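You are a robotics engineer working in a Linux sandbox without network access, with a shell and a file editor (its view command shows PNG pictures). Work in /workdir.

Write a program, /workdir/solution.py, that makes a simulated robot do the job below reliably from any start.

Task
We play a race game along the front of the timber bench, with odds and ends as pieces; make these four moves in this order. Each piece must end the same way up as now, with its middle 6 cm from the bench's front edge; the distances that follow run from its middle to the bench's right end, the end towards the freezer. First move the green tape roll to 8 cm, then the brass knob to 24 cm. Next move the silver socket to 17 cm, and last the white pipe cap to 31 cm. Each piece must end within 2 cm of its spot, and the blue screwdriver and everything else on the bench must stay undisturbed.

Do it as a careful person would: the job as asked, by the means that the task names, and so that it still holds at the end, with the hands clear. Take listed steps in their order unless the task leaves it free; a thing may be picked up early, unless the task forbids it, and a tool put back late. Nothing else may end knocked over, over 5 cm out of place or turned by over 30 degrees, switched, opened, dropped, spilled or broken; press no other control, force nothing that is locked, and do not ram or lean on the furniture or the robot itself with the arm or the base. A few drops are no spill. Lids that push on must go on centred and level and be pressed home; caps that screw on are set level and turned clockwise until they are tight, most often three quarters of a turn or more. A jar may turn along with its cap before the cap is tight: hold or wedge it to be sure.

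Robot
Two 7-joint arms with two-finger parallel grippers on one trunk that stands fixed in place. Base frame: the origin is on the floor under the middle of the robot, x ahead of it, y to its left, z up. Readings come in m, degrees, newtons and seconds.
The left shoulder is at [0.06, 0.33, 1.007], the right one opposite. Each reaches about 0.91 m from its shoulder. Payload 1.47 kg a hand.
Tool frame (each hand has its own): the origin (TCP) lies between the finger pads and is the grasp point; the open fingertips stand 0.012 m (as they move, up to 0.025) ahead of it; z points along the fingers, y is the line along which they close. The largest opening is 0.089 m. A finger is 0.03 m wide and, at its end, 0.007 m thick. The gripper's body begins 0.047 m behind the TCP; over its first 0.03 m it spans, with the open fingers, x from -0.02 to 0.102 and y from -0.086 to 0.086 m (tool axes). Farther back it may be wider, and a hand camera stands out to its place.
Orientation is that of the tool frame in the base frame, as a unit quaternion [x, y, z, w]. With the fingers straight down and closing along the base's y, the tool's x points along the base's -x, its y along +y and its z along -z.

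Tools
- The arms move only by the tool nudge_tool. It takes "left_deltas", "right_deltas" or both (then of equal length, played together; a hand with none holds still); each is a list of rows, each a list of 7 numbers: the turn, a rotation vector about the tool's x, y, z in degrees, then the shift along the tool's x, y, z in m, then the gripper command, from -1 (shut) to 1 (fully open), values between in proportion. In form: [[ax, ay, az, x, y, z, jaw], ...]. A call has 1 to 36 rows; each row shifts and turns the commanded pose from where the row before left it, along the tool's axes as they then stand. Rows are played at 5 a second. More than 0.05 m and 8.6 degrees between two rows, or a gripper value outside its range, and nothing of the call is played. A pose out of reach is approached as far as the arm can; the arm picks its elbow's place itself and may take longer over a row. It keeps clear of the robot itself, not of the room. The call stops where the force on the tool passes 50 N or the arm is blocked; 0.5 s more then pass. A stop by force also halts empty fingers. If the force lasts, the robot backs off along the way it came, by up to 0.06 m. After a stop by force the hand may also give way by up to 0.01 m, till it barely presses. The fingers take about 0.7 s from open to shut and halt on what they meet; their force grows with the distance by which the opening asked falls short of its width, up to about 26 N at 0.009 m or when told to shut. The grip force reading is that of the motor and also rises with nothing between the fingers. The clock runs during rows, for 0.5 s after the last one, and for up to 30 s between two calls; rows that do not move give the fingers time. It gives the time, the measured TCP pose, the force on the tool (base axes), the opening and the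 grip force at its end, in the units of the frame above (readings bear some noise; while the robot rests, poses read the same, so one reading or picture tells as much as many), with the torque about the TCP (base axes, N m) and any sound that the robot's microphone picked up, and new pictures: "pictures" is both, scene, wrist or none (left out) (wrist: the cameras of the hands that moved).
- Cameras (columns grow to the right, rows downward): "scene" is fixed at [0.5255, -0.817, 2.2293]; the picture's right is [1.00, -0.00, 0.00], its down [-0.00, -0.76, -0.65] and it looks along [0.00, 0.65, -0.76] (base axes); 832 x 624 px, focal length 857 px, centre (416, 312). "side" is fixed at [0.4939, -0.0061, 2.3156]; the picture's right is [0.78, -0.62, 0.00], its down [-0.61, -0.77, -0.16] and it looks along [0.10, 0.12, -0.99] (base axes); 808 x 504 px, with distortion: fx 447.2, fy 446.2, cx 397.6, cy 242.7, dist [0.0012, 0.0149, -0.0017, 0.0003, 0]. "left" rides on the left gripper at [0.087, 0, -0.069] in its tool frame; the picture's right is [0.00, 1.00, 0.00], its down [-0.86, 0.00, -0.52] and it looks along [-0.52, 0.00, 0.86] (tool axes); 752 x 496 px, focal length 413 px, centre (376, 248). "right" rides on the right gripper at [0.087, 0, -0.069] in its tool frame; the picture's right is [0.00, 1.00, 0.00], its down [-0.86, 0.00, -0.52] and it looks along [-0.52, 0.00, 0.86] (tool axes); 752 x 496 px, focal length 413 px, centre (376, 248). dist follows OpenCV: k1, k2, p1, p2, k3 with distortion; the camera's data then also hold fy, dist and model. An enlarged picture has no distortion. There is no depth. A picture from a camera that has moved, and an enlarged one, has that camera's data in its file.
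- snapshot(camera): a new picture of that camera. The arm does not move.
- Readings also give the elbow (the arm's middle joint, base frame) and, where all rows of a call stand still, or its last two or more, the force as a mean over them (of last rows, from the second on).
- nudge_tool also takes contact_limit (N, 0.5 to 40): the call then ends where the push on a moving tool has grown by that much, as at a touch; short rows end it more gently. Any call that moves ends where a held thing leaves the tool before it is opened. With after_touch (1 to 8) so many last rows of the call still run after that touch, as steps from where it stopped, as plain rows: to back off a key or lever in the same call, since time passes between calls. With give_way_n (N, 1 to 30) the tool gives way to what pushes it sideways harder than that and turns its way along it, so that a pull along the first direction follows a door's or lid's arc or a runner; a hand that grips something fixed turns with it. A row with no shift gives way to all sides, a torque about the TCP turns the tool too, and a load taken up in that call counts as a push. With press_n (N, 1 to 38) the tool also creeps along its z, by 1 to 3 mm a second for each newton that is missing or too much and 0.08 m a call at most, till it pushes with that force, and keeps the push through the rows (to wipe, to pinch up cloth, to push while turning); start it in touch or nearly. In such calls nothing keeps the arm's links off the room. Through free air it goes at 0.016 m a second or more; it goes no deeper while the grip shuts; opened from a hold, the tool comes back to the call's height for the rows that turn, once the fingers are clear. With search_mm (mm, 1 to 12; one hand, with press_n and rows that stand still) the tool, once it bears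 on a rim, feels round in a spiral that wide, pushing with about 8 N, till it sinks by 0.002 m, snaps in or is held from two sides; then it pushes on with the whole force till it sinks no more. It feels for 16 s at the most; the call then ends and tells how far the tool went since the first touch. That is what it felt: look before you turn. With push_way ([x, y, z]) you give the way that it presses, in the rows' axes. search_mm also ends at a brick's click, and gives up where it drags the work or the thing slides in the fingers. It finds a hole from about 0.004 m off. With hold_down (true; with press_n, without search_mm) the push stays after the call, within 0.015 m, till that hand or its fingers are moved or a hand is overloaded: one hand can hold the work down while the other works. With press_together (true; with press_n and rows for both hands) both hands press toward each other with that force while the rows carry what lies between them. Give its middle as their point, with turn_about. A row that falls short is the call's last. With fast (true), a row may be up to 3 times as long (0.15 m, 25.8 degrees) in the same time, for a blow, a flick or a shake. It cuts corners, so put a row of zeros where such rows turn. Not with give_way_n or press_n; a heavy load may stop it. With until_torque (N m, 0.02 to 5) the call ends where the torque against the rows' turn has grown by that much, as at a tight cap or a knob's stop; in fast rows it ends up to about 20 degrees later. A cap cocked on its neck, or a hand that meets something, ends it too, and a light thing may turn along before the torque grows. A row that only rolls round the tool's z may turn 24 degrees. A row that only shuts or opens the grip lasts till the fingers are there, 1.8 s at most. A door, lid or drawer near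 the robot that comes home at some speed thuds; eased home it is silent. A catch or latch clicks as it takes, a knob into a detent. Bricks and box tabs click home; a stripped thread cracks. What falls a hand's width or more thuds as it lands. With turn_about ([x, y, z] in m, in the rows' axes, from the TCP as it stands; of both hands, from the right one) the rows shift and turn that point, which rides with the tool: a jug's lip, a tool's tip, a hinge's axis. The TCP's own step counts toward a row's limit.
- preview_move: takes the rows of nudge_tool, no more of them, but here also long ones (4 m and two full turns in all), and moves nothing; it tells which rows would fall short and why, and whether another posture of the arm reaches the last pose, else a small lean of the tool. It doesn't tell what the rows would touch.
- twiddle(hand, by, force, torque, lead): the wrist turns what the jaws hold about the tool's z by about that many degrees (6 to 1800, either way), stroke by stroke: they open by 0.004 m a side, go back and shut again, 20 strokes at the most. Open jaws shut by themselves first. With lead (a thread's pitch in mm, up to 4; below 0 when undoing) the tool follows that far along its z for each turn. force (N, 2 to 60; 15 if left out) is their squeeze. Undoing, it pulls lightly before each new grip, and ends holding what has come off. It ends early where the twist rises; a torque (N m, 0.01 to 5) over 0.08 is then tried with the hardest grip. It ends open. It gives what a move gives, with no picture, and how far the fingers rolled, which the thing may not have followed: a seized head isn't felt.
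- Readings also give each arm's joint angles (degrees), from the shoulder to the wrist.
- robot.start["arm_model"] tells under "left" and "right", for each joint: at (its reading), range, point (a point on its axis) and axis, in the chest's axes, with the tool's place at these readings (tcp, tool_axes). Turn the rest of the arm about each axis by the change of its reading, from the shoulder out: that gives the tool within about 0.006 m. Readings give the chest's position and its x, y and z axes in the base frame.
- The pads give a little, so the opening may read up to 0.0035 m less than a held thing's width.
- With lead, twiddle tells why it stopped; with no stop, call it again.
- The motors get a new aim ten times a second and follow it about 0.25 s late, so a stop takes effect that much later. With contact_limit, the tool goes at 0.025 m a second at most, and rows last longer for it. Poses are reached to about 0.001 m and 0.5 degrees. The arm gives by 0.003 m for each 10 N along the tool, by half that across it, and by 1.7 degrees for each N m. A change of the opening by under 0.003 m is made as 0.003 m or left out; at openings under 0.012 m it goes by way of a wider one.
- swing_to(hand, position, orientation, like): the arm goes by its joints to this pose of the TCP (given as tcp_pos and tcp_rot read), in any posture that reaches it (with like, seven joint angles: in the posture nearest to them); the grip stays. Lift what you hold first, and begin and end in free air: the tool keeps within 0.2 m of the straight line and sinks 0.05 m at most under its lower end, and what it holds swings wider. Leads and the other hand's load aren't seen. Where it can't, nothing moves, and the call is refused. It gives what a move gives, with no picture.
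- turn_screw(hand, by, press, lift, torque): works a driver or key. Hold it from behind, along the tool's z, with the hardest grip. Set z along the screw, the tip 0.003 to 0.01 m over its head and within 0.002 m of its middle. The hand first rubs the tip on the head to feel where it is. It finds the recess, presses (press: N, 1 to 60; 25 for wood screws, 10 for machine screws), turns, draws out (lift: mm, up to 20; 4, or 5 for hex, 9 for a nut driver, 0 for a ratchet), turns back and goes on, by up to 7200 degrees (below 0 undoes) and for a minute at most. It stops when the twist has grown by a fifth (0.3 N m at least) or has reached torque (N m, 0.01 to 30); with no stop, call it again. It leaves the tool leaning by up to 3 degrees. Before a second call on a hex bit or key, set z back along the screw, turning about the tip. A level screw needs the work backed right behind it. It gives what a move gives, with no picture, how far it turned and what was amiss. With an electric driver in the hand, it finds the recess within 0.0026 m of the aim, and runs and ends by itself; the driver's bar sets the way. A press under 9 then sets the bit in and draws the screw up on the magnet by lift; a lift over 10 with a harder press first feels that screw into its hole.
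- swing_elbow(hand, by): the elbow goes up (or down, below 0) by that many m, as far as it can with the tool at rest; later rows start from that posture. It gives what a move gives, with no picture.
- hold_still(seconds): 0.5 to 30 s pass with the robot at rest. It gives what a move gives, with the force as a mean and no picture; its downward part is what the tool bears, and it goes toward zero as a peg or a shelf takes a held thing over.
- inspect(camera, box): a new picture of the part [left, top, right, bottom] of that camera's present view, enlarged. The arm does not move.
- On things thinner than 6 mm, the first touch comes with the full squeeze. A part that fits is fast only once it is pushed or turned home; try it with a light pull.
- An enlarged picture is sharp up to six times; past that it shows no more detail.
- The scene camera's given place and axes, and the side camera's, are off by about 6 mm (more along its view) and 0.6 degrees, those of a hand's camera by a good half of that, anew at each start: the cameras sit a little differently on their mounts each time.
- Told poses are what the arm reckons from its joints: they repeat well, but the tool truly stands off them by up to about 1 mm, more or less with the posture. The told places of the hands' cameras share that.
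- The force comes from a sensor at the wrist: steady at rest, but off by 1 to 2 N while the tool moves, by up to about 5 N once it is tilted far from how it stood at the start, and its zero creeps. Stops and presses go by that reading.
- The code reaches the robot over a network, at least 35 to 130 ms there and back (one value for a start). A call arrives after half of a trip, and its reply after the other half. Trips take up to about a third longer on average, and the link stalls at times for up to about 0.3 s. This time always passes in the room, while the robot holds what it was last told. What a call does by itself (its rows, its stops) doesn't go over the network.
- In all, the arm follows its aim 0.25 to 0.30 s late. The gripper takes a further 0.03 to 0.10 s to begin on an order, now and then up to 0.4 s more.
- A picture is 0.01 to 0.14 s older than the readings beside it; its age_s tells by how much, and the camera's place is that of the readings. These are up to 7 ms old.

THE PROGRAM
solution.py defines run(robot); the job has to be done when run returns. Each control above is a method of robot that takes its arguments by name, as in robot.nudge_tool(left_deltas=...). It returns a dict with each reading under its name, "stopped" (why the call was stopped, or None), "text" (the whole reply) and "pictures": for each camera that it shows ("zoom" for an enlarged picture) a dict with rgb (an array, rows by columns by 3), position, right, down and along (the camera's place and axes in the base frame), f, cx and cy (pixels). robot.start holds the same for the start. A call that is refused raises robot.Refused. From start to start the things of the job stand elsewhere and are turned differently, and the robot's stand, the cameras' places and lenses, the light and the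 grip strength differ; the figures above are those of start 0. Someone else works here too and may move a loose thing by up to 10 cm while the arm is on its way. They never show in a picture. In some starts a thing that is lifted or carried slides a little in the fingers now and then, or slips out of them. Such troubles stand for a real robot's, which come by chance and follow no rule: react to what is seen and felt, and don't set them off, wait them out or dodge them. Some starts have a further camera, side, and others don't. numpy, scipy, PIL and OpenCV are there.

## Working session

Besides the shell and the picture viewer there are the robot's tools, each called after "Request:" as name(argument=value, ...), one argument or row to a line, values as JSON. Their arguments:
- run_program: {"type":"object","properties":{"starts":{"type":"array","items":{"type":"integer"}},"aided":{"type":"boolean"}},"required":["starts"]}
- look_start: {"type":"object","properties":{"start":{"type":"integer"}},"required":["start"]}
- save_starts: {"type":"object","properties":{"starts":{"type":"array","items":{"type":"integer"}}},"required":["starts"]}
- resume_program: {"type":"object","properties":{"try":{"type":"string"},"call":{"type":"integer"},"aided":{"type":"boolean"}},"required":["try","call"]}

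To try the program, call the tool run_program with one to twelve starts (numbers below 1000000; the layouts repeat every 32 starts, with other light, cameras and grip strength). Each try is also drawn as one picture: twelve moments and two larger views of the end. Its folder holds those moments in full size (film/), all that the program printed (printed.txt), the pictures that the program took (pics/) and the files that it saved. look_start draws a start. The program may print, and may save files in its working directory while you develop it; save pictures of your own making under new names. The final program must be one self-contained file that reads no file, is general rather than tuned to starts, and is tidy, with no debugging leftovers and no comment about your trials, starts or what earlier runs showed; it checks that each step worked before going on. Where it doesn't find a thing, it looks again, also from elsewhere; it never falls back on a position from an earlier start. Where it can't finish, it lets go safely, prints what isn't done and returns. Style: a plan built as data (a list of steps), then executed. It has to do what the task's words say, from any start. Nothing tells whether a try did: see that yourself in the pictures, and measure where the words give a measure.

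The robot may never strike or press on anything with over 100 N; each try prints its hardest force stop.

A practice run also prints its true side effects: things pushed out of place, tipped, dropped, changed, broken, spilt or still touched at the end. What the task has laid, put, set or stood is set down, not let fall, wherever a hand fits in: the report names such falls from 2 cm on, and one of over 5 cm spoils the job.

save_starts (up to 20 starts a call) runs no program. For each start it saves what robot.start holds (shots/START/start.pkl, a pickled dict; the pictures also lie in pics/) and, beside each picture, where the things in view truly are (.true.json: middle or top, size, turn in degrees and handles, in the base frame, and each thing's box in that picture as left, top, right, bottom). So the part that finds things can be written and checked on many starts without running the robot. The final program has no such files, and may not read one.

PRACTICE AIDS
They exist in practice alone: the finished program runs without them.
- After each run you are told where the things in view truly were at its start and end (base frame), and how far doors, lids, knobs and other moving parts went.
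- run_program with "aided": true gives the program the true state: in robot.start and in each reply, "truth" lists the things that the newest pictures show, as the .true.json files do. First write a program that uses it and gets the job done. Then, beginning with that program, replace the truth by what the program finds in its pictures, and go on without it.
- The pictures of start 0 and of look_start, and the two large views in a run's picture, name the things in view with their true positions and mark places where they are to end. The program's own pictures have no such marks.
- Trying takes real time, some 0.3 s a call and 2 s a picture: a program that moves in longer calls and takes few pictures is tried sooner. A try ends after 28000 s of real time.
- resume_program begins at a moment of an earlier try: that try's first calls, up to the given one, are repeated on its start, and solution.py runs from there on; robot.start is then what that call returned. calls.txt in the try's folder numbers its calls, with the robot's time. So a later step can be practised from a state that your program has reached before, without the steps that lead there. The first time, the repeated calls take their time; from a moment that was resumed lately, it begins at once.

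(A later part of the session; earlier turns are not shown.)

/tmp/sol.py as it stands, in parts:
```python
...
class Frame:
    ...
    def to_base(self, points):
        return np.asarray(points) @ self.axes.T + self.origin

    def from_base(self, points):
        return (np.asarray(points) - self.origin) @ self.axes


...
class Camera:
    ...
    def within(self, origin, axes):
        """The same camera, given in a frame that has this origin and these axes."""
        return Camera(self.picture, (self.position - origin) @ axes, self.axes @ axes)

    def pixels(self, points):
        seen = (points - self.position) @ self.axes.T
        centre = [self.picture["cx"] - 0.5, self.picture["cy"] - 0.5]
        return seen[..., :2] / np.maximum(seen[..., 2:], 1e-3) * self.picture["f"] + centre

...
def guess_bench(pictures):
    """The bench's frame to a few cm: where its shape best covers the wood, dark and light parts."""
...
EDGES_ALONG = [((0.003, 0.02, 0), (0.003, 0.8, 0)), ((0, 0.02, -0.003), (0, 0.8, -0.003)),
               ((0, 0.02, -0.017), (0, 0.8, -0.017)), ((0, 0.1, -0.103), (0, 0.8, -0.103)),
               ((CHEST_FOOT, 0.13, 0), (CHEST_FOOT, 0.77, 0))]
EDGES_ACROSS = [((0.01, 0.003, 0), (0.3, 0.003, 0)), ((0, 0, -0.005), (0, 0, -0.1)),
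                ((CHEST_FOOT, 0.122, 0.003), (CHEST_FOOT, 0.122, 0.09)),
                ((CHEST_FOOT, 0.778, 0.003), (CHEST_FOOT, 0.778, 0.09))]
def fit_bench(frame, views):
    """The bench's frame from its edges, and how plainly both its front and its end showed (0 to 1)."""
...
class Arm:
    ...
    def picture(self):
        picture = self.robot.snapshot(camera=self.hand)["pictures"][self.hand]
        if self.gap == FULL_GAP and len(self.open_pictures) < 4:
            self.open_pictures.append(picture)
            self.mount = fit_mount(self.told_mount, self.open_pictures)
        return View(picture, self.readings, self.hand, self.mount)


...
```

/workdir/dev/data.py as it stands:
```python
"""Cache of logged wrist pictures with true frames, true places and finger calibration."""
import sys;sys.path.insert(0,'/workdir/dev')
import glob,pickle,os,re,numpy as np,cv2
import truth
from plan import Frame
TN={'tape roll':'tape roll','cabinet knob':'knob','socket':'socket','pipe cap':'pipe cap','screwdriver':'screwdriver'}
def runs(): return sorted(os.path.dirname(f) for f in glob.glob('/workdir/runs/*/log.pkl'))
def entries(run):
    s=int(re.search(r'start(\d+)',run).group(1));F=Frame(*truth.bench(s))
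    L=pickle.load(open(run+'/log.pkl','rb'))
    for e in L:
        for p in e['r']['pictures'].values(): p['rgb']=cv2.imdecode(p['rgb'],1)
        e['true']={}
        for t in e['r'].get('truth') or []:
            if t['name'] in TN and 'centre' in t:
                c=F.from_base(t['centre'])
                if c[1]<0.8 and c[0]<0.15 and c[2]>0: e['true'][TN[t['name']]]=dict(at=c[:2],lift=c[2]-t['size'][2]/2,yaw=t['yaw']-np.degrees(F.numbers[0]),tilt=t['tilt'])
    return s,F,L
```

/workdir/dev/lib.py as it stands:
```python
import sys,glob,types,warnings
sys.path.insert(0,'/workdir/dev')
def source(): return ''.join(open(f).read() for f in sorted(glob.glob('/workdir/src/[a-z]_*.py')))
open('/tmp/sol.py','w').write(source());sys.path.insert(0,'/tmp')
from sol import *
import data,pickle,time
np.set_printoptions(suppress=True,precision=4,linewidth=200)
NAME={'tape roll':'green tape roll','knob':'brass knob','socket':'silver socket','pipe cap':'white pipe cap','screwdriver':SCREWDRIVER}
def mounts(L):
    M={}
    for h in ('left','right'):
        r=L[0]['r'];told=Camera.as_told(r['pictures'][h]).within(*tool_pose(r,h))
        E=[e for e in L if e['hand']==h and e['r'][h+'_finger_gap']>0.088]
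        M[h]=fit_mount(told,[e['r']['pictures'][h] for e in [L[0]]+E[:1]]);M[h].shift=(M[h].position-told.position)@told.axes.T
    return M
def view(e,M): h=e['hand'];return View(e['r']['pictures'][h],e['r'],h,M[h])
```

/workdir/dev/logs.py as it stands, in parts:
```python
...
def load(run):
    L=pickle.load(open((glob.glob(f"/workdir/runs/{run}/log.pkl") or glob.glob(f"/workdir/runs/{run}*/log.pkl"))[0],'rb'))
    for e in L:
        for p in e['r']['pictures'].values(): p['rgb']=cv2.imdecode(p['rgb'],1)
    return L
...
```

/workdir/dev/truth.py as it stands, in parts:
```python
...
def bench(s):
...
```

```bash
cd /workdir && grep -vE "see |snap" runs/011_start63/dev.txt | cut -c1-190 | sed -n '1,12p;46,90p'
```

```text
   GUESS -44.35 [ 0.643  -0.3627]
1 4s l nudge survey/view_of/bring/park/travel 14 [-0.681   0.8297  0.1789  9.9    84.2   ]  gap 0.0889 F [0. 0. 0.] j [  23  -41  -10  104  -15  110 -131]
2 7s r nudge survey/view_of/bring/travel 11 [-0.0595  0.21    0.1498  9.9    -5.    ]  gap 0.0889 F [ 0.2  0.1 -0.1] j [-88 -40  27 106  20 101 169]
   BENCH -44.67 [ 0.6289 -0.3447] (np.float64(0.6270285688481786),)
4 9s r nudge survey/view_of/bring/travel 5 [  0.0007   0.1709   0.1501   9.9    -10.    ]  gap 0.0889 F [0.3 0.  0.1] j [-106  -38   37  100   25  100  168]
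6 12s r nudge survey/view_of/bring/travel 10 [ 0.0001  0.3999  0.1506 10.3    -0.2   ]  gap 0.0889 F [0.2 0.3 0.1] j [-120  -54   50   83   50  116  175]
8 15s r nudge survey/view_of/bring/travel 10 [ 0.0072  0.6099  0.1495 19.8    29.9   ]  gap 0.0889 F [ 0.4  0.2 -0.1] j [-124  -52   67   61   65  105  174]
   BENCH -45.0 [ 0.6295 -0.3411] (np.float64(0.5180916597290156),)
   TRIP green tape roll right c0.2 [0.071 0.208] [0.06 0.08] [ 0.074  0.207  0.022 25.    -5.   ] [  0.063   0.079   0.022  25.    -22.   ]
10 21s r nudge move/view_of/bring/travel 17 [ 0.0032  0.1544  0.1507 10.1    -9.6   ]  gap 0.0889 F [ 0.2  0.2 -0.1] j [-127  -46   40   98   36  108  155]
   TRIP green tape roll right c0.2 [0.071 0.207] [0.06 0.08] [ 0.074  0.207  0.022 25.    -5.   ] [  0.063   0.079   0.022  25.    -22.   ]
12 24s r nudge move/attempt/hover/bring/travel 7 [ 0.0532  0.2092  0.0676 25.     -5.4   ]  gap 0.0889 F [0.2 0.3 0.1] j [-119  -64   44  122   53   86  152]
43 83s r nudge move/attempt/let_go/set_gap 1 [ 0.0604  0.1706  0.0304 25.3    -9.9   ]  gap 0.0464 F [ 0.1 -0.1  0.2] j [-128  -71   47  127   61   87  147]
44 85s r nudge move/attempt/let_go 6 [ 0.039   0.1736  0.0757 25.3    -9.9   ]  gap 0.0464 F [ 0.3 -0.1 -0.1] j [-127  -69   40  122   56   93  148]
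   TRIP white pipe cap right c3.0 [0.111 0.722] [0.06 0.31] [ 0.1    0.721  0.03  45.     5.   ] [ 0.049  0.31   0.03  45.     0.   ]
46 90s r nudge move/view_of/bring/travel 13 [ 0.0009  0.5054  0.1481  9.7    10.3   ]  gap 0.0889 F [0.1 0.1 0. ] j [-144  -68   34   65   90  139  176]
   TRIP white pipe cap right c2.5 [0.11  0.722] [0.06 0.31] [ 0.099  0.721  0.03  45.     5.   ] [ 0.049  0.31   0.03  45.     0.   ]
48 92s r nudge move/attempt/hover/bring/travel 10 [ 0.0008  0.5074  0.1459 10.1    10.2   ]  gap 0.0439 F [ 0.2 -0.1  0.2] j [-145  -70   32   65   93  140  176]
   TRIP white pipe cap right c6.4 [0.11  0.722] [0.06 0.31] [ 0.097  0.719  0.029 50.    15.   ] [ 0.047  0.31   0.029 50.     0.   ]
49 94s r nudge move/attempt/hover/bring/travel 9 [ 0.0017  0.519   0.1418 12.2    11.2   ]  gap 0.0439 F [0.1 0.1 0. ] j [-145  -73   30   68   96  140  176]
   TRIP white pipe cap right c8.1 [0.11  0.722] [0.06 0.31] [ 0.102  0.721  0.03  40.    10.   ] [ 0.052  0.31   0.03  40.     0.   ]
50 95s r nudge move/attempt/hover/bring/travel 10 [ 0.001   0.5229  0.1402 12.7    11.3   ]  gap 0.0439 F [0.2 0.4 0.1] j [-139  -70   36   68   88  133  176]
   TRIP white pipe cap right c11.7 [0.11  0.722] [0.06 0.31] [ 0.097  0.722  0.029 50.     0.   ] [ 0.047  0.31   0.029 50.     0.   ]
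51 97s r nudge move/attempt/hover/bring/travel 9 [ 0.0014  0.524   0.1387 13.4    11.2   ]  gap 0.0439 F [ 0.3 -0.2  0.1] j [-138  -71   36   69   88  133  176]
   TRIP white pipe cap right c12.0 [0.11  0.722] [0.06 0.31] [ 0.104  0.722  0.031 35.     5.   ] [ 0.054  0.31   0.031 35.     0.   ]
52 98s r nudge move/attempt/hover/bring/travel 10 [ 0.0015  0.5257  0.138  13.3    11.7   ]  gap 0.0439 F [0.4 0.1 0. ] j [-138  -71   36   69   88  133  175]
   TRIP white pipe cap right c13.3 [0.11  0.722] [0.06 0.31] [ 0.1    0.718  0.03  45.    22.   ] [ 0.049  0.31   0.03  45.     0.   ]
53 100s r nudge move/attempt/hover/bring/travel 10 [ 0.0023  0.5359  0.1337 14.8    12.4   ]  gap 0.0439 F [0.1 0.1 0. ] j [-137  -72   36   70   88  131  175]
   TRIP white pipe cap right c16.2 [0.11  0.722] [0.06 0.31] [ 0.099  0.723  0.03  45.    -5.   ] [ 0.049  0.31   0.03  45.     0.   ]
54 101s r nudge move/attempt/hover/bring/travel 9 [ 0.0024  0.5358  0.1336 14.9    12.6   ]  gap 0.0439 F [ 0.   0.  -0.1] j [-137  -72   36   71   88  131  175]
   TRIP white pipe cap right c19.1 [0.11  0.722] [0.06 0.31] [ 0.097  0.719  0.029 50.    15.   ] [ 0.047  0.31   0.029 50.     0.   ]
55 103s r nudge move/attempt/hover/bring/travel 9 [ 0.0035  0.5441  0.1308 17.     13.    ]  gap 0.0439 F [ 0.2  0.1 -0.4] j [-138  -76   33   73   93  132  175]
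   TRIP white pipe cap right c19.3 [0.11  0.722] [0.06 0.31] [ 0.104  0.721  0.031 35.    10.   ] [ 0.054  0.31   0.031 35.     0.   ]
56 104s r nudge move/attempt/hover/bring/travel 10 [ 0.0038  0.5455  0.1302 17.     13.1   ]  gap 0.0439 F [-0.1  0.  -0.2] j [-137  -74   35   72   91  130  176]
   TRIP white pipe cap right c22.0 [0.11  0.722] [0.06 0.31] [ 0.101  0.722  0.03  40.     0.   ] [ 0.052  0.31   0.03  40.     0.   ]
57 106s r nudge move/attempt/hover/bring/travel 10 [ 0.0032  0.5468  0.1291 17.2    13.1   ]  gap 0.0439 F [ 0.3  0.  -0.1] j [-135  -74   37   73   87  127  175]
   TRIP white pipe cap right c22.3 [0.11  0.722] [0.06 0.31] [  0.097   0.724   0.029  50.    -10.   ] [ 0.047  0.31   0.029 50.     0.   ]
58 107s r nudge move/attempt/hover/bring/travel 9 [ 0.0032  0.5468  0.129  17.5    13.    ]  gap 0.0439 F [ 0.1  0.2 -0.2] j [-134  -74   37   73   88  127  175]
   TRIP white pipe cap right c24.3 [0.11  0.722] [0.06 0.31] [ 0.1    0.718  0.03  45.    22.   ] [ 0.049  0.31   0.03  45.     0.   ]
59 109s r nudge move/attempt/hover/bring/travel 9 [ 0.0037  0.5527  0.1265 18.2    13.6   ]  gap 0.0439 F [ 0.4  0.2 -0.3] j [-134  -74   37   74   88  126  175]
   TRIP white pipe cap right c27.8 [0.11  0.722] [0.06 0.31] [ 0.097  0.721  0.029 50.     5.   ] [ 0.047  0.31   0.029 50.     0.   ]
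60 117s r nudge move/attempt/hover/bring/travel 8 [ 0.0037  0.5537  0.1257 18.2    13.7   ]  gap 0.0439 F [0.1 0.  0. ] j [-134  -74   38   74   88  126  176]
   TRIP white pipe cap right c28.2 [0.11  0.722] [0.06 0.31] [ 0.102  0.72   0.03  40.    15.   ] [ 0.052  0.31   0.03  40.     0.   ]
61 126s r nudge move/attempt/hover/bring/travel 9 [ 0.0042  0.5549  0.1251 18.7    13.7   ]  gap 0.0439 F [0.3 0.3 0.1] j [-136  -76   35   74   91  128  176]
62 129s r nudge clear_hands/park/travel 12 [-0.162   0.2976  0.1804 10.      5.5   ]  gap 0.0439 F [0.5 0.1 0. ] j [-128  -70   16   96   45  143  136]
END {'white pipe cap': [0.1098, 0.7221], 'blue screwdriver': [0.05, 0.6522, -1.5697], 'green tape roll': [0.0588, 0.0801], 'brass knob': [0.0574, 0.2401], 'silver socket': [0.0614, 0.1704]}
```

```bash
cd /workdir && grep -vE "see |snap" runs/011_start26/dev.txt | cut -c1-190 | sed -n '32,110p'; grep -E "BENCH|GUESS" runs/011_start23/dev.txt
```

```text
30 54s l nudge move/attempt/let_go 6 [ 0.0421  0.1652  0.067  25.     -4.    ]  gap 0.089 F [0.5 0.1 0.2] j [-130  -95   30   98   89  125  175]
   TRIP green tape roll left c0.0 [0.06  0.164] [0.06 0.08] [ 0.063  0.164  0.022 25.    -5.   ] [ 0.063  0.08   0.022 25.     0.   ]
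32 56s l nudge move/attempt/hover/bring/travel 2 [ 0.0422  0.1652  0.0669 25.     -4.7   ]  gap 0.089 F [0.5 0.2 0.2] j [-130  -95   30   99   89  125  174]
34 58s l nudge move/attempt/hover/bring/travel 2 [ 0.0418  0.1662  0.0679 25.2    -5.2   ]  gap 0.089 F [0.5 0.4 0.3] j [-130  -95   30   99   89  125  174]
35 61s l nudge move/attempt/take 12 [ 0.0632  0.1643  0.0217 24.9    -4.7   ]  gap 0.089 F [0.4 0.1 0.2] j [-130 -100   34  104   92  122  174]
36 62s l nudge move/attempt/take/set_gap 1 [ 0.0632  0.1644  0.0219 24.9    -4.7   ]  gap 0.0787 F [0.3 0.1 0.4] j [-130 -100   34  104   92  122  174]
37 64s l nudge move/attempt/carry 11 [ 0.0632  0.1568  0.0317 24.9    -4.7   ]  gap 0.0787 F [ 0.4  0.2 -0.3] j [-128  -97   36  101   90  119  175]
      TRUTH green tape roll [0.062 0.165 0.01 ] -> [0.062 0.158 0.019] tilt 0
38 65s l nudge move/attempt/carry/lower 5 [ 0.0634  0.1567  0.0221 24.9    -4.7   ]  gap 0.0787 F [0.4 0.1 0.1] j [-127  -98   37  102   90  119  175]
      TRUTH green tape roll [0.062 0.158 0.019] -> [0.062 0.158 0.01 ] tilt 0
39 66s l nudge move/attempt/let_go/set_gap 1 [ 0.0634  0.1568  0.0221 24.9    -4.6   ]  gap 0.089 F [0.3 0.1 0.6] j [-127  -98   37  102   90  119  175]
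40 68s l nudge move/attempt/let_go 6 [ 0.043   0.1588  0.0668 25.1    -4.7   ]  gap 0.089 F [0.5 0.3 0.3] j [-130  -94   31   98   89  124  175]
   TRIP green tape roll left c0.0 [0.06  0.157] [0.06 0.08] [ 0.063  0.157  0.022 25.    -5.   ] [ 0.063  0.08   0.022 25.     0.   ]
42 70s l nudge move/attempt/hover/bring/travel 2 [ 0.042   0.1585  0.0679 24.9    -5.1   ]  gap 0.089 F [0.3 0.4 0.2] j [-130  -94   31   98   89  124  175]
44 72s l nudge move/attempt/hover/bring/travel 2 [ 0.0425  0.1598  0.0666 24.9    -5.1   ]  gap 0.089 F [0.2 0.3 0.5] j [-130  -94   31   98   89  124  175]
45 75s l nudge move/attempt/take 11 [ 0.0638  0.1564  0.0228 24.9    -4.9   ]  gap 0.089 F [0.1 0.3 0.2] j [-129 -100   35  103   92  121  175]
46 76s l nudge move/attempt/take/set_gap 1 [ 0.0639  0.1563  0.0229 24.9    -4.9   ]  gap 0.0787 F [0.3 0.2 0.7] j [-129 -100   35  103   92  121  175]
47 78s l nudge move/attempt/carry 9 [ 0.0621  0.153   0.0271 25.2    -5.4   ]  gap 0.0787 F [ 0.1  0.5 -0.5] j [-131 -100   33  101   94  123  175]
      TRUTH green tape roll [0.062 0.156 0.01 ] -> [0.06  0.153 0.014] tilt 1
48 79s l nudge move/attempt/carry/lower 3 [ 0.0619  0.1534  0.0229 24.9    -5.4   ]  gap 0.0787 F [0.3 0.9 2.9] j [-128  -99   36  102   92  120  175]
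      TRUTH green tape roll [0.06  0.153 0.014] -> [0.06  0.154 0.01 ] tilt 0
49 80s l nudge move/attempt/let_go/set_gap 1 [ 0.0623  0.1533  0.0217 24.9    -5.3   ]  gap 0.089 F [0.3 0.5 0.2] j [-128  -99   36  103   92  120  175]
50 82s l nudge move/attempt/let_go 6 [ 0.0417  0.1557  0.0673 24.9    -5.3   ]  gap 0.089 F [0.3 0.3 0. ] j [-128  -93   32   98   88  123  175]
   TRIP green tape roll left c0.0 [0.059 0.154] [0.06 0.08] [ 0.062  0.154  0.022 25.    -5.   ] [ 0.063  0.08   0.022 25.     0.   ]
52 84s l nudge move/attempt/hover/bring/travel 2 [ 0.0405  0.1551  0.065  24.9    -5.3   ]  gap 0.089 F [0.  0.2 0.1] j [-128  -94   32   98   88  123  175]
54 86s l nudge move/attempt/hover/bring/travel 2 [ 0.0405  0.1551  0.065  24.9    -5.4   ]  gap 0.089 F [0.  0.2 0.1] j [-128  -94   32   98   88  123  175]
55 89s l nudge move/attempt/take 11 [ 0.0565  0.1525  0.0282 25.1    -5.4   ]  gap 0.089 F [0.2 0.2 0.3] j [-125  -97   38  102   88  117  175]
56 89s l nudge move/attempt/let_go/set_gap 1 [ 0.0566  0.1526  0.0283 25.2    -5.4   ]  gap 0.089 F [0.1 0.3 0.3] j [-125  -97   38  102   88  117  175]
57 91s l nudge move/attempt/let_go 6 [ 0.0355  0.1547  0.0734 24.9    -5.3   ]  gap 0.089 F [-0.2  0.2  0.5] j [-130  -94   29   96   89  126  175]
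   TRIP green tape roll left c0.3 [0.058 0.154] [0.06 0.08] [ 0.061  0.155  0.022 25.    22.   ] [ 0.063  0.081  0.022 25.    15.   ]
59 93s l nudge move/attempt/hover/bring/travel 7 [ 0.0347  0.1542  0.0742 24.8    -5.3   ]  gap 0.089 F [0.1 0.3 0.2] j [-129  -93   30   96   88  125  175]
   TRIP green tape roll left c0.6 [0.058 0.154] [0.06 0.08] [  0.063   0.151   0.022  20.    -30.   ] [  0.064   0.078   0.022  20.    -22.   ]
60 95s l nudge move/attempt/hover/bring/travel 8 [ 0.0314  0.1556  0.0954 24.7    -5.8   ]  gap 0.089 F [0.6 0.6 0.1] j [-132  -91   27   93   90  128  175]
   TRIP green tape roll left c0.7 [0.058 0.154] [0.06 0.08] [  0.058   0.154   0.023  35.    -22.   ] [ 0.059  0.08   0.023 35.     5.   ]
61 97s l nudge move/attempt/hover/bring/travel 6 [  0.0284   0.1657   0.0691  35.6    -21.8   ]  gap 0.089 F [0.6 0.1 0.3] j [-122 -101   30  115   94  117  158]
63 99s l nudge move/attempt/hover/bring/travel 2 [  0.0285   0.1655   0.0686  34.8    -21.8   ]  gap 0.089 F [0.6 0.4 0.6] j [-123 -101   30  114   95  118  158]
64 102s l nudge move/attempt/take 13 [  0.0583   0.1553   0.0234  34.7    -22.2   ]  gap 0.089 F [0.4 0.1 0.7] j [-116 -100   43  117   94  105  158]
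65 104s l nudge move/attempt/take/set_gap 1 [  0.0582   0.1553   0.0237  34.9    -22.2   ]  gap 0.0794 F [0.6 0.1 1. ] j [-116 -100   42  117   94  105  158]
66 106s l nudge move/attempt/carry 10 [  0.0597   0.1206   0.0348  35.1    -10.1   ]  gap 0.0794 F [ 0.2  0.2 -0.1] j [-118  -99   42  106   89  104  175]
      TRUTH green tape roll [0.06  0.155 0.01 ] -> [0.063 0.12  0.021] tilt 0
67 107s l nudge move/attempt/carry/lower 6 [  0.0593   0.1209   0.0236  35.     -10.    ]  gap 0.0794 F [0.9 0.5 2.7] j [-117 -100   43  108   90  103  175]
      TRUTH green tape roll [0.063 0.12  0.021] -> [0.062 0.121 0.01 ] tilt 0
68 108s l nudge move/attempt/let_go/set_gap 1 [  0.0591   0.1209   0.0227  35.     -10.    ]  gap 0.089 F [ 0.7 -0.1  0.4] j [-117 -100   43  108   90  103  175]
69 111s l nudge move/attempt/let_go 7 [  0.028    0.1262   0.0677  35.1    -10.    ]  gap 0.089 F [0.1 0.1 0.5] j [-116  -96   37  105   86  108  175]
   TRIP green tape roll left c0.7 [0.06  0.121] [0.06 0.08] [  0.059   0.121   0.023  35.    -22.   ] [ 0.059  0.08   0.023 35.     5.   ]
71 113s l nudge move/attempt/hover/bring/travel 3 [  0.0297   0.1327   0.0686  34.9    -21.8   ]  gap 0.089 F [0.3 0.3 0.3] j [-114  -94   39  109   89  107  162]
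73 115s l nudge move/attempt/hover/bring/travel 2 [  0.0308   0.1331   0.0677  34.9    -21.8   ]  gap 0.089 F [ 0.3 -0.1  0.2] j [-114  -94   39  109   89  107  162]
74 118s l nudge move/attempt/take 12 [  0.0589   0.1209   0.0236  35.3    -22.3   ]  gap 0.089 F [0.3 0.2 0.2] j [-116  -99   44  112   95  103  162]
75 120s l nudge move/attempt/take/set_gap 1 [  0.0587   0.1208   0.0239  35.3    -22.3   ]  gap 0.08 F [0.2 0.1 0.9] j [-116  -99   44  112   95  103  162]
76 121s l nudge move/attempt/carry 6 [  0.0597   0.1054   0.0357  35.     -12.2   ]  gap 0.08 F [ 0.1  0.3 -0.2] j [-117  -97   43  104   89  102  175]
      TRUTH green tape roll [0.061 0.12  0.01 ] -> [0.062 0.105 0.021] tilt 0
77 123s l nudge move/attempt/carry/lower 6 [  0.0586   0.106    0.0238  35.1    -12.1   ]  gap 0.08 F [-0.6  0.1  2.8] j [-116  -98   44  106   90  101  175]
      TRUTH green tape roll [0.062 0.105 0.021] -> [0.061 0.106 0.01 ] tilt 0
78 124s l nudge move/attempt/let_go/set_gap 1 [  0.0589   0.1059   0.0225  35.1    -12.1   ]  gap 0.0883 F [0.3 0.3 0.5] j [-115  -98   44  106   90  101  175]
79 126s l nudge move/attempt/let_go 7 [  0.0279   0.1124   0.0675  35.1    -12.2   ]  gap 0.0883 F [0.5 0.  0.2] j [-114  -94   40  103   85  105  175]
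   TRIP green tape roll left c0.6 [0.059 0.106] [0.06 0.08] [ 0.058  0.106  0.023 35.     5.   ] [ 0.059  0.08   0.023 35.     5.   ]
81 128s l nudge move/attempt/hover/bring/travel 4 [  0.0278   0.1125   0.0678  35.1    -11.6   ]  gap 0.0883 F [0.6 0.5 0.3] j [-121  -99   33  103   91  112  176]
   TRIP green tape roll left c0.8 [0.059 0.106] [0.06 0.08] [ 0.065  0.105  0.021 15.    -5.   ] [ 0.066  0.079  0.021 15.    -5.   ]
82 130s l nudge move/attempt/hover/bring/travel 8 [  0.0275   0.1112   0.0979  34.8    -12.1   ]  gap 0.0883 F [0.2 0.3 0.3] j [-120  -92   34   97   88  112  175]
   TRIP green tape roll left c0.8 [0.059 0.106] [0.06 0.08] [  0.058   0.106   0.023  35.    -22.   ] [  0.059   0.08    0.023  35.    -22.   ]
83 132s l nudge move/attempt/hover/bring/travel 5 [  0.029    0.1181   0.0678  35.     -21.8   ]  gap 0.0883 F [0.2 0.5 0.5] j [-119  -98   35  108   94  112  165]
85 134s l nudge move/attempt/hover/bring/travel 2 [  0.0299   0.1183   0.068   35.     -22.3   ]  gap 0.0883 F [0.1 0.5 0.5] j [-119  -98   35  108   94  111  164]
86 137s l nudge move/attempt/take 12 [  0.0592   0.1068   0.0232  35.     -21.8   ]  gap 0.0883 F [0.4 0.2 0.8] j [-118 -100   42  109   96  105  165]
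87 138s l nudge move/attempt/take/set_gap 1 [  0.0592   0.1068   0.0234  35.     -21.8   ]  gap 0.0797 F [0.3 0.3 1. ] j [-118 -100   42  109   96  105  165]
88 140s l nudge move/attempt/carry 4 [  0.0596   0.08     0.0353  34.9    -22.3   ]  gap 0.0797 F [ 0.1  0.7 -0.4] j [-118  -97   43  103   97  104  168]
      TRUTH green tape roll [0.061 0.106 0.01 ] -> [0.062 0.08  0.021] tilt 0
89 142s l nudge move/attempt/carry/lower 6 [  0.0596   0.0798   0.0233  35.     -22.2   ]  gap 0.0797 F [0.3 0.8 2.4] j [-118  -99   43  105   98  104  168]
      TRUTH green tape roll [0.062 0.08  0.021] -> [0.062 0.08  0.01 ] tilt 0
90 143s l nudge move/attempt/let_go/set_gap 1 [  0.0596   0.0798   0.0225  35.     -22.2   ]  gap 0.089 F [0.3 0.1 0.6] j [-118 -100   43  105   98  104  168]
91 145s l nudge move/attempt/let_go 7 [  0.0298   0.0914   0.068   35.     -22.2   ]  gap 0.089 F [0.4 0.2 0.2] j [-117  -95   38  103   93  108  168]
   TRIP brass knob left c0.2 [0.036 0.39 ] [0.06 0.24] [ 0.035  0.39   0.031 25.     0.   ] [ 0.059  0.24   0.031 25.    10.   ]
93 148s l nudge move/view_of/bring/travel 10 [-0.0005  0.3158  0.1493  9.9     0.1   ]  gap 0.089 F [ 0.5  0.2 -0.1] j [-129  -69   33   91   60  132  160]
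   TRIP brass knob left c0.2 [0.036 0.391] [0.06 0.24] [ 0.035  0.391  0.031 25.     0.   ] [ 0.059  0.24   0.031 25.    10.   ]
95 151s l nudge move/attempt/hover/bring/travel 6 [ 0.0147  0.3912  0.0751 24.8    -0.2   ]  gap 0.0442 F [0.2 0.3 0.4] j [-126  -89   29  124   64  117  145]
97 154s l nudge move/attempt/hover/bring/travel 2 [ 0.014   0.3895  0.0761 25.2     0.4   ]  gap 0.0442 F [0.1 0.2 0.4] j [-126  -89   29  124   64  117  146]
98 157s l nudge move/attempt/take 12 [ 0.0357  0.39    0.0302 25.2    -0.    ]  gap 0.0442 F [0.4 0.2 0.6] j [-126  -95   34  130   69  113  146]
99 158s l nudge move/attempt/take/set_gap 1 [ 0.0356  0.3901  0.0303 25.2    -0.    ]  gap 0.0317 F [0.4 0.2 0.8] j [-126  -95   34  130   69  113  146]
100 163s l nudge move/attempt/carry 18 [ 0.0582  0.2398  0.0406 24.7     9.3   ]  gap 0.0317 F [ 0.2  0.3 -0.2] j [-148 -106   17  107   94  139  175]
      TRUTH brass knob [0.037 0.39  0.014] -> [0.059 0.24  0.024] tilt 0
   GUESS -0.44 [ 0.5331 -0.3773]
   BENCH -0.35 [ 0.531  -0.3802] (np.float64(0.6046188675524671),)
   BENCH -0.09 [ 0.5299 -0.3835] (np.float64(0.36222629521398764),)
```

```bash
cd /workdir && python - <<'EOF'
import pickle,numpy as np,sys
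sys.path.insert(0,'dev');import truth
np.set_printoptions(suppress=True,precision=3,linewidth=200)
for s in range(40):
    r=pickle.load(open(f'shots/{s}/start.pkl','rb'))
    b=truth.bench(s)
    if abs(b[0])>0.1 or s in (0,3,4,19,20,32,36) or r['left_joint angles'][0]<0 or r['right_joint angles'][0]<0:
        print(s,round(np.degrees(b[0])),*[f"{h[0]} {np.round(r[h+'_tcp_pos'],2)} {np.round(r[h+'_tcp_rot'],2)} j{np.round(r[h+'_joint angles']).astype(int)} e{np.round(r[h+'_elbow'],2)}" for h in ('left','right')])
r=pickle.load(open('shots/0/start.pkl','rb'))
for h in('left','right'):
    print(h)
    m=r['arm_model'][h]
    print(m if not isinstance(m,dict) else '\n'.join(f'{k}: {v}' for k,v in m.items()))
EOF
for r in 010_start12 011_start26; do grep -vE "see |snap|TR" runs/$r/dev.txt | cut -c1-190 | sed -n '2,12p'; done
```

```text
0 0 l [0.29 0.13 1.3 ] [0. 1. 0. 0.] j[  45  -14   -3   73   -1  121 -138] e[0.05 0.35 1.3 ] r [ 0.28 -0.15  1.3 ] [0. 1. 0. 0.] j[  48  -20   -6   78   -2  121 -138] e[ 0.03 -0.37  1.3 ]
3 0 l [0.31 0.06 1.26] [0. 1. 0. 0.] j[  40  -10    6   78    1  112 -134] e[0.06 0.32 1.3 ] r [ 0.26 -0.19  1.32] [ 0.  1.  0. -0.] j[  54  -23  -10   75   -5  127 -138] e[ 0.03 -0.39  1.3 ]
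4 0 l [0.3  0.11 1.26] [0. 1. 0. 0.] j[  43  -17    0   85    0  112 -137] e[0.03 0.36 1.3 ] r [ 0.35 -0.18  1.26] [ 0.  1. -0.  0.] j[  72  -21  -29   85  -11  114 -140] e[ 0.06 -0.4   1.3 ]
7 45 l [0.19 0.26 1.34] [-0.  1.  0. -0.] j[  54  -31   -8   72   -6  138 -137] e[0.   0.42 1.29] r [0.32 0.03 1.26] [0. 1. 0. 0.] j[  52    7    3   59    0  114 -125] e[ 0.11 -0.26  1.29]
9 0 l [0.29 0.12 1.28] [0. 1. 0. 0.] j[  43  -17   -1   81    0  116 -138] e[0.03 0.36 1.3 ] r [ 0.27 -0.53  1.26] [0. 1. 0. 0.] j[-40 -23  -2  90  -1 113 138] e[ 0.01 -0.29  1.3 ]
12 45 l [0.25 0.31 1.32] [-0.  1. -0.  0.] j[  66  -36  -20   79  -16  134 -141] e[0.02 0.46 1.27] r [0.32 0.06 1.26] [0. 1. 0. 0.] j[  54   12    3   51   -1  116 -123] e[ 0.12 -0.24  1.28]
14 0 l [0.31 0.08 1.29] [0. 1. 0. 0.] j[  41   -8    3   70    0  118 -136] e[0.07 0.32 1.3 ] r [ 0.25 -0.56  1.28] [0. 1. 0. 0.] j[-44 -20  -4  84  -2 117 132] e[ 0.02 -0.3   1.3 ]
17 0 l [0.32 0.06 1.26] [0. 1. 0. 0.] j[  40   -9    5   77    1  112 -134] e[0.06 0.32 1.3 ] r [ 0.25 -0.55  1.3 ] [0. 1. 0. 0.] j[-56 -17   4  76   2 121 128] e[ 0.04 -0.3   1.3 ]
19 0 l [0.31 0.07 1.28] [-0.  1.  0.  0.] j[  38   -6    7   69    1  117 -135] e[0.07 0.31 1.3 ] r [ 0.25 -0.2   1.3 ] [0. 1. 0. 0.] j[  58  -28  -11   83   -6  124 -136] e[ 0.02 -0.41  1.29]
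20 0 l [0.31 0.09 1.26] [0. 1. 0. 0.] j[  37  -15    5   83    1  112 -138] e[0.04 0.34 1.3 ] r [ 0.33 -0.21  1.26] [0. 1. 0. 0.] j[  73  -28  -28   89  -14  116 -138] e[ 0.05 -0.43  1.29]
26 45 l [0.36 0.48 1.26] [ 0.  1. -0.  0.] j[-63 -18  26  84   8 113 145] e[0.06 0.28 1.3 ] r [0.32 0.04 1.26] [-0.  1.  0.  0.] j[  54    9    2   56    0  115 -124] e[ 0.12 -0.25  1.29]
27 0 l [0.3  0.11 1.26] [0. 1. 0. 0.] j[  42  -17    0   85    0  112 -138] e[0.03 0.35 1.3 ] r [ 0.24 -0.56  1.29] [0. 1. 0. 0.] j[-39 -19  -8  79  -3 119 132] e[ 0.02 -0.31  1.3 ]
31 -45 l [ 0.32 -0.05  1.26] [ 0.  1. -0.  0.] j[  51   11    7   53   -2  116 -123] e[0.12 0.24 1.28] r [ 0.15 -0.61  1.26] [0. 1. 0. 0.] j[-67 -23  -3  90  -1 113 110] e[ 0.03 -0.27  1.3 ]
32 0 l [0.36 0.16 1.26] [ 0.  1.  0. -0.] j[  38  -14   -6   83   -2  112 -148] e[0.05 0.35 1.3 ] r [ 0.3  -0.12  1.3 ] [0. 1. 0. 0.] j[  43  -11   -1   70    0  122 -138] e[ 0.06 -0.34  1.31]
36 0 l [0.36 0.16 1.26] [ 0.  1.  0. -0.] j[  76  -19  -32   83  -11  113 -139] e[0.07 0.39 1.3 ] r [ 0.29 -0.13  1.28] [0. 1. 0. 0.] j[  45  -18   -3   81   -1  117 -138] e[ 0.03 -0.36  1.3 ]
39 45 l [0.24 0.31 1.32] [-0.  1.  0.  0.] j[  64  -37  -18   79  -15  135 -142] e[0.02 0.46 1.27] r [0.32 0.02 1.26] [-0.  1.  0.  0.] j[  52    5    1   61    0  114 -126] e[ 0.11 -0.27  1.29]
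left
at: [45.18, -14.49, -3.13, 73.44, -0.9, 121.0, -138.29]
range: [[-175.0, 175.0], [-116.0, 118.0], [-175.0, 175.0], [-3.0, 181.0], [-175.0, 175.0], [-95.0, 178.0], [-175.0, 175.0]]
point: [[0.06, 0.33, 0.0], [0.06, 0.33, 0.0], [0.0083, 0.382, 0.2837], [0.0461, 0.348, 0.2968], [0.2364, 0.1804, 0.5397], [0.2364, 0.1804, 0.5397], [0.2931, 0.1298, 0.4427]]
axis: [[0.0, 0.0, -1.0], [0.7093, 0.7049, 0.0], [0.1764, -0.1775, -0.9682], [0.6709, 0.7414, -0.0137], [-0.6401, 0.5698, -0.5154], [0.665, 0.7469, -0.0002], [-0.0001, 0.0004, 1.0]]
slides: [False, False, False, False, False, False, False]
tcp: [0.2932, 0.1297, 0.2929]
tool_axes: [[-1.0, -0.0006, -0.0001], [-0.0006, 1.0, -0.0004], [0.0001, -0.0004, -1.0]]
right
at: [48.33, -19.47, -5.98, 78.35, -2.31, 121.01, -138.5]
range: [[-175.0, 175.0], [-116.0, 118.0], [-175.0, 175.0], [-3.0, 181.0], [-175.0, 175.0], [-95.0, 178.0], [-175.0, 175.0]]
point: [[0.06, -0.33, 0.0], [0.06, -0.33, 0.0], [-0.0049, -0.403, 0.2762], [0.0319, -0.3698, 0.2936], [0.224, -0.2041, 0.5364], [0.224, -0.2041, 0.5364], [0.2809, -0.1538, 0.4394]]
axis: [[0.0, 0.0, 1.0], [-0.7469, 0.6649, 0.0], [-0.2217, -0.249, 0.9428], [-0.6775, 0.7347, 0.0347], [0.6421, 0.5678, 0.5151], [-0.6625, 0.749, 0.0003], [-0.0002, 0.0001, -1.0]]
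slides: [False, False, False, False, False, False, False]
tcp: [0.2809, -0.1538, 0.2896]
tool_axes: [[-1.0, 0.0002, 0.0002], [0.0002, 1.0, 0.0001], [-0.0002, 0.0001, -1.0]]
1 5s r nudge survey/view_of/bring/park/travel 15 [ -0.6322  -0.1176   0.1792  10.1    -85.5   ]  gap 0.0888 F [ 0.  -0.4  0.3] j [  37  -43  -15  103  -21  113 -123]
2 8s l nudge survey/view_of/bring/travel 11 [-0.0603  0.1998  0.1497 10.     -0.    ]  gap 0.0888 F [ 0.   0.1 -0.3] j [  56  -12  -35   86  -16  100 -116]
   BENCH 44.99 [ 0.579  -0.3406] (np.float64(0.549583039931637),)
4 10s l nudge survey/view_of/bring/travel 5 [ 0.0001  0.1597  0.1508 10.1    -0.2   ]  gap 0.0888 F [ 0.1  0.  -0.1] j [  51    3  -43   74   -6   98 -128]
6 13s l nudge survey/view_of/bring/travel 10 [-0.0006  0.4003  0.1496 10.     -0.    ]  gap 0.0888 F [ 0.2  0.2 -0.1] j [  45  -40  -32  102  -30  106 -127]
8 16s l nudge survey/view_of/bring/travel 9 [ 0.0077  0.6101  0.1505 10.3    30.2   ]  gap 0.0888 F [-0.1  0.   0. ] j [  28  -52  -34  102  -41  116 -121]
   BENCH 44.96 [ 0.5792 -0.3418] (np.float64(0.4784491352018493),)
10 22s l nudge move/view_of/bring/travel 16 [-0.001   0.1696  0.1509  9.8     0.1   ]  gap 0.0888 F [0.  0.1 0. ] j [  50    1  -41   75   -7   98 -128]
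12 25s l nudge move/attempt/bring/travel 7 [ 0.0197  0.2602  0.0673 25.2    -0.1   ]  gap 0.0888 F [0.1 0.  0. ] j [  49  -30  -32  118  -38   79 -112]
14 29s l nudge move/attempt/take 12 [ 0.0393  0.2601  0.0227 24.7    -0.1   ]  gap 0.0888 F [-0.1  0.1  0.2] j [  48  -28  -36  123  -40   71 -112]
15 30s l nudge move/attempt/take/set_gap 1 [ 0.0393  0.2602  0.0228 24.7    -0.3   ]  gap 0.0797 F [0.  0.  0.4] j [  48  -28  -36  123  -40   71 -112]
1 5s r nudge survey/view_of/bring/park/travel 15 [ -0.624   -0.0617   0.1801  10.     -84.6   ]  gap 0.089 F [ 0.1  0.4 -0.1] j [  37  -42  -14  103  -20  113 -123]
2 7s l nudge survey/view_of/bring/travel 12 [-0.0482  0.245   0.1544  8.6    -7.2   ]  gap 0.089 F [ 0.1  0.  -0.4] j [-136  -73   23   73   87  150  175]
   BENCH 44.66 [ 0.5808 -0.3372] (np.float64(0.5873322485191534),)
4 9s l nudge survey/view_of/bring/travel 6 [-0.046   0.1766  0.1553  8.7    -7.2   ]  gap 0.089 F [0. 0. 0.] j [-138  -74   21   73   90  151  175]
6 12s l nudge survey/view_of/bring/travel 10 [-0.0006  0.4003  0.1493  9.8     0.2   ]  gap 0.089 F [ 0.  -0.2  0.3] j [-154  -76   20   94   63  147  134]
8 15s l nudge survey/view_of/bring/travel 9 [ 0.0087  0.6102  0.1504  9.8    29.8   ]  gap 0.089 F [0.2 0.1 0.1] j [-159  -61   33  100   46  122  145]
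   BENCH 44.9 [ 0.5792 -0.3403] (np.float64(0.5111781431211944),)
10 20s l nudge move/view_of/bring/travel 15 [  0.0018   0.1962   0.1473   9.9    -15.    ]  gap 0.089 F [0.3 0.2 0. ] j [-131  -69   35   77   77  137  165]
12 24s l nudge move/attempt/hover/bring/travel 8 [ 0.059   0.2847  0.0686 25.2    -0.1   ]  gap 0.089 F [0.2 0.  0.4] j [-131  -94   32  112   78  121  160]
14 26s l nudge move/attempt/hover/bring/travel 2 [ 0.0574  0.2826  0.0674 25.2    -0.2   ]  gap 0.089 F [0.3 0.3 0.3] j [-131  -94   32  112   78  121  161]
15 29s l nudge move/attempt/take 11 [ 0.0788  0.2841  0.0222 24.7     0.3   ]  gap 0.089 F [0.3 0.1 0.4] j [-131 -100   36  117   83  119  161]
```

View /workdir/runs/011_start26/film.png

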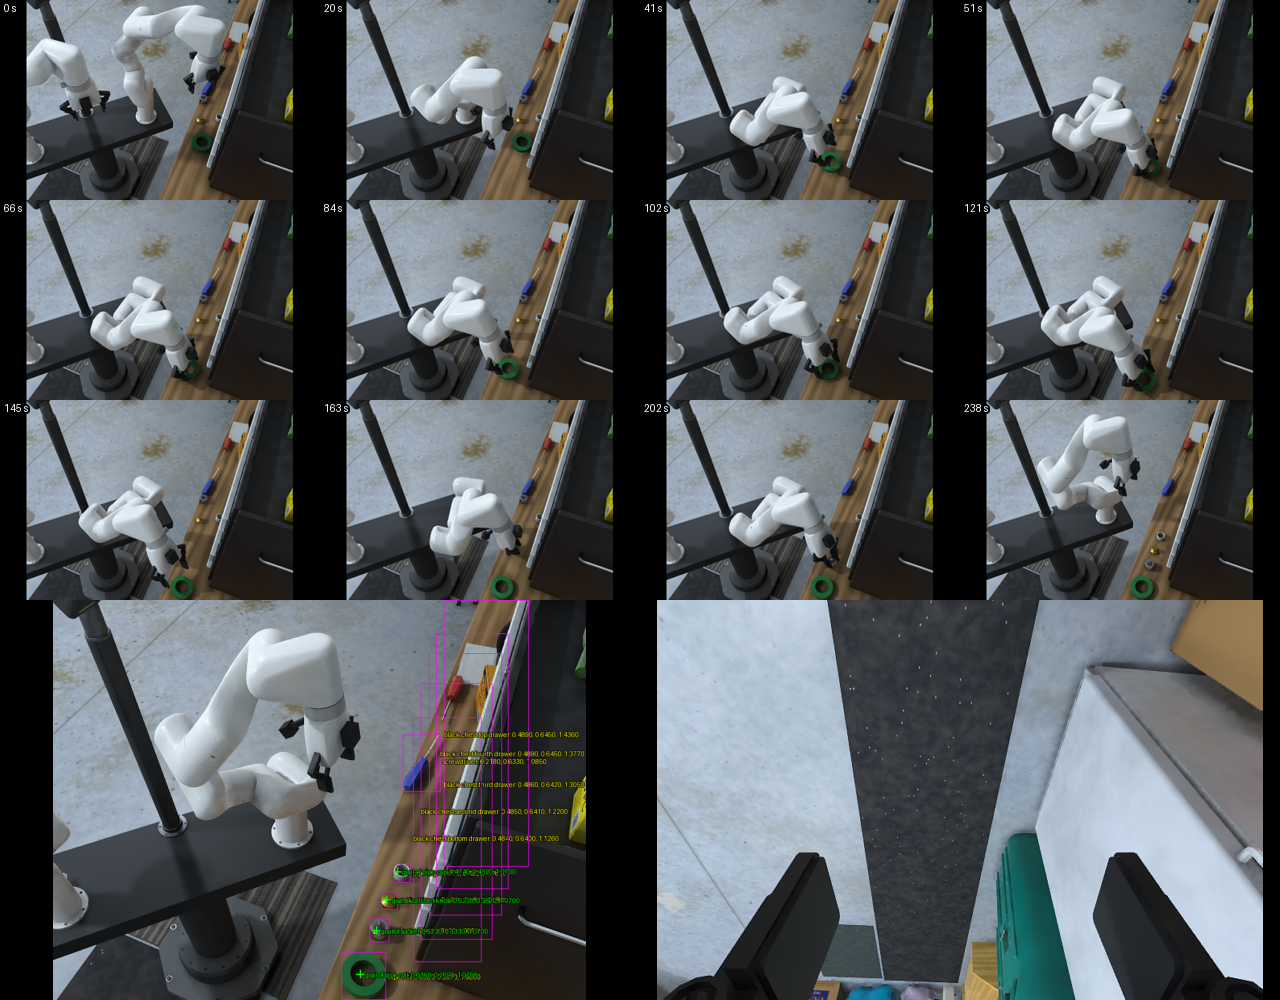

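```bash
cd /workdir && cat > dev/t_bench.py <<'EOF'
from lib import *
import warnings;warnings.simplefilter('ignore')
draw='-d' in sys.argv;keys=[a for a in sys.argv[1:] if a!='-d']
for run in data.runs():
    if '008' in run or (keys and not any(a in run for a in keys)): continue
    s,F,L=data.entries(run);M=mounts(L)
    G=guess_bench([L[0]['r']['pictures'][k] for k in ('scene','left','right')])
    E=[e for e in L if e['tag'] in ('first','survey','survey/view_of/picture')];V=[view(e,M) for e in E]
    def err(G): return np.r_[np.degrees(G.numbers[0]-F.numbers[0]),(F.from_base(G.to_base([[0.06,0.08,0],[0.06,0.7,0]]))-[[0.06,0.08,0],[0.06,0.7,0]])[:,:2].ravel()[:3]*1000].round(1)
    G1,a=fit_bench(G,V[:1]);G2,c=fit_bench(G1,V[1:]);G3,d=fit_bench(G1,V[1:2])
    print(s,[(m.shift*1000).round(1).tolist() for m in M.values()],err(G),err(G1),f'{a:.2f}',err(G2),f'{c:.2f}',err(G3),f'{d:.2f}',flush=True)
    if draw:
        T=[]
        for v in V[:4]:
            im=v.camera.picture['rgb'][:,:,::-1].copy();cam=v.camera.within(F.origin,F.axes)
            for a,b in EDGES_ALONG+EDGES_ACROSS:
                for p in cam.pixels(np.linspace(a,b,40)):
                    if np.abs(p).max()<2000: cv2.circle(im,tuple(int(round(x)) for x in p),1,(0,255,0),-1)
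            T.append(im)
        cv2.imwrite('viz/b.png',np.vstack([np.hstack(T[:2]),np.hstack(T[2:4])]))
EOF
python dev/t_bench.py 010 011_start2 011_start3 011_start4 011_start6 011_start10; python dev/t_bench.py -d 011_start23
```

```text
12 [[3.3, -0.6, 0.9], [-0.9, -2.2, 4.3]] [ 0.5  7.6 -2.8  2. ] [-0.  -1.  -0.7 -0.9] 0.55 [-0.  -0.8 -2.2 -0.6] 0.48 [-0.1 -0.7 -1.5  0.9] 0.48
6 [[-0.5, -0.6, -3.0], [-0.5, -2.0, -6.2]] [ -0.2   3.6 -12.1   6. ] [ 0.2  0.7 -0.5 -2. ] 0.52 [ 0.1  0.6 -1.1 -0.3] 0.50 [ 0.1  0.6 -1.1 -0.5] 0.45
10 [[-0.7, 5.0, 2.2], [0.7, 0.9, 6.6]] [ 0.  -5.3 50.3 -5.8] [ 0.3  0.8  5.5 -2.8] 0.56 [ 0.1 -1.3 -1.2 -1.9] 0.49 [ 0.5  0.7 -1.2 -4.7] 0.50
20 [[-2.0, 2.1, -2.0], [0.9, 0.1, -0.9]] [ 0.   6.1 28.3  6. ] [ 0.1  0.   1.2 -0.6] 0.61 [-0.   0.2  0.   0.6] 0.46 [ 0.   0.3  0.1 -0.1] 0.43
23 [[1.5, -2.2, -4.3], [2.1, -0.7, 0.5]] [-0.4  0.9  8.2  5.6] [-0.4 -0.9  6.2  2.9] 0.60 [-0.1 -0.6  5.6  0.4] 0.36 [-0.2 -0.4  6.1  1.6] 0.50
26 [[3.8, -2.4, -2.9], [-2.2, 3.6, 3.1]] [ -0.4   1.8 -70.2   6.7] [-0.3 -0.7 -1.   3. ] 0.59 [-0.1 -1.3 -0.7 -0.2] 0.57 [-0.2 -0.7 -1.2  1. ] 0.61
30 [[3.7, -0.0, -2.9], [1.2, -1.7, -3.2]] [-0.1  5.8 -3.3  6.3] [ 0.4 -0.7 -2.9 -5.4] 0.61 [-0.2 -1.3 -2.4  0.3] 0.58 [ 0.1 -1.2 -2.3 -2.7] 0.56
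36 [[-3.0, 1.3, -0.6], [-0.8, -4.5, 2.4]] [ 0.5 -4.2  8.7 -9.1] [ 0.1 -0.3 -1.1 -1.4] 0.53 [-0.  -0.7 -1.3 -0.4] 0.36 [ 0.1  0.  -0.5 -1.4] 0.48
37 [[-0.9, 2.2, -1.6], [-0.1, -0.5, -3.8]] [ 0.5 -2.3  7.4 -8.3] [ 0.8  0.6 -2.2 -8.2] 0.62 [-0.  -0.9 -1.1 -0.4] 0.47 [ 0.7 -0.  -2.  -7.5] 0.55
40 [[1.5, 3.9, 5.5], [1.4, -2.0, 9.8]] [ -0.3  12.5 -29.5  15.4] [ 0.3  1.2 -0.7 -1.8] 0.56 [-0.  -0.4 -1.  -0.4] 0.39 [ 0.3  0.5 -1.2 -2.3] 0.48
46 [[-0.8, -1.7, -1.8], [1.6, -0.8, 5.2]] [-1.2 -2.8 10.2 10.4] [ 0.1 -0.6  6.3 -1.2] 0.57 [ 0.1 -0.9 -0.  -1.6] 0.41 [ 0.1 -0.6  0.4 -1.3] 0.43
63 [[0.6, -2.9, -1.9], [-0.3, -1.1, -2.1]] [  0.6  16.2 -14.7   9.2] [ 0.3  0.4 -0.7 -3.2] 0.63 [-0.  -0.6 -0.8 -0.5] 0.52 [ 0.4  0.2 -0.7 -3.6] 0.51
23 [[1.5, -2.2, -4.3], [2.1, -0.7, 0.5]] [-0.4  0.9  8.2  5.6] [-0.4 -0.9  6.2  2.9] 0.60 [-0.1 -0.6  5.6  0.4] 0.36 [-0.2 -0.4  6.1  1.6] 0.50
```

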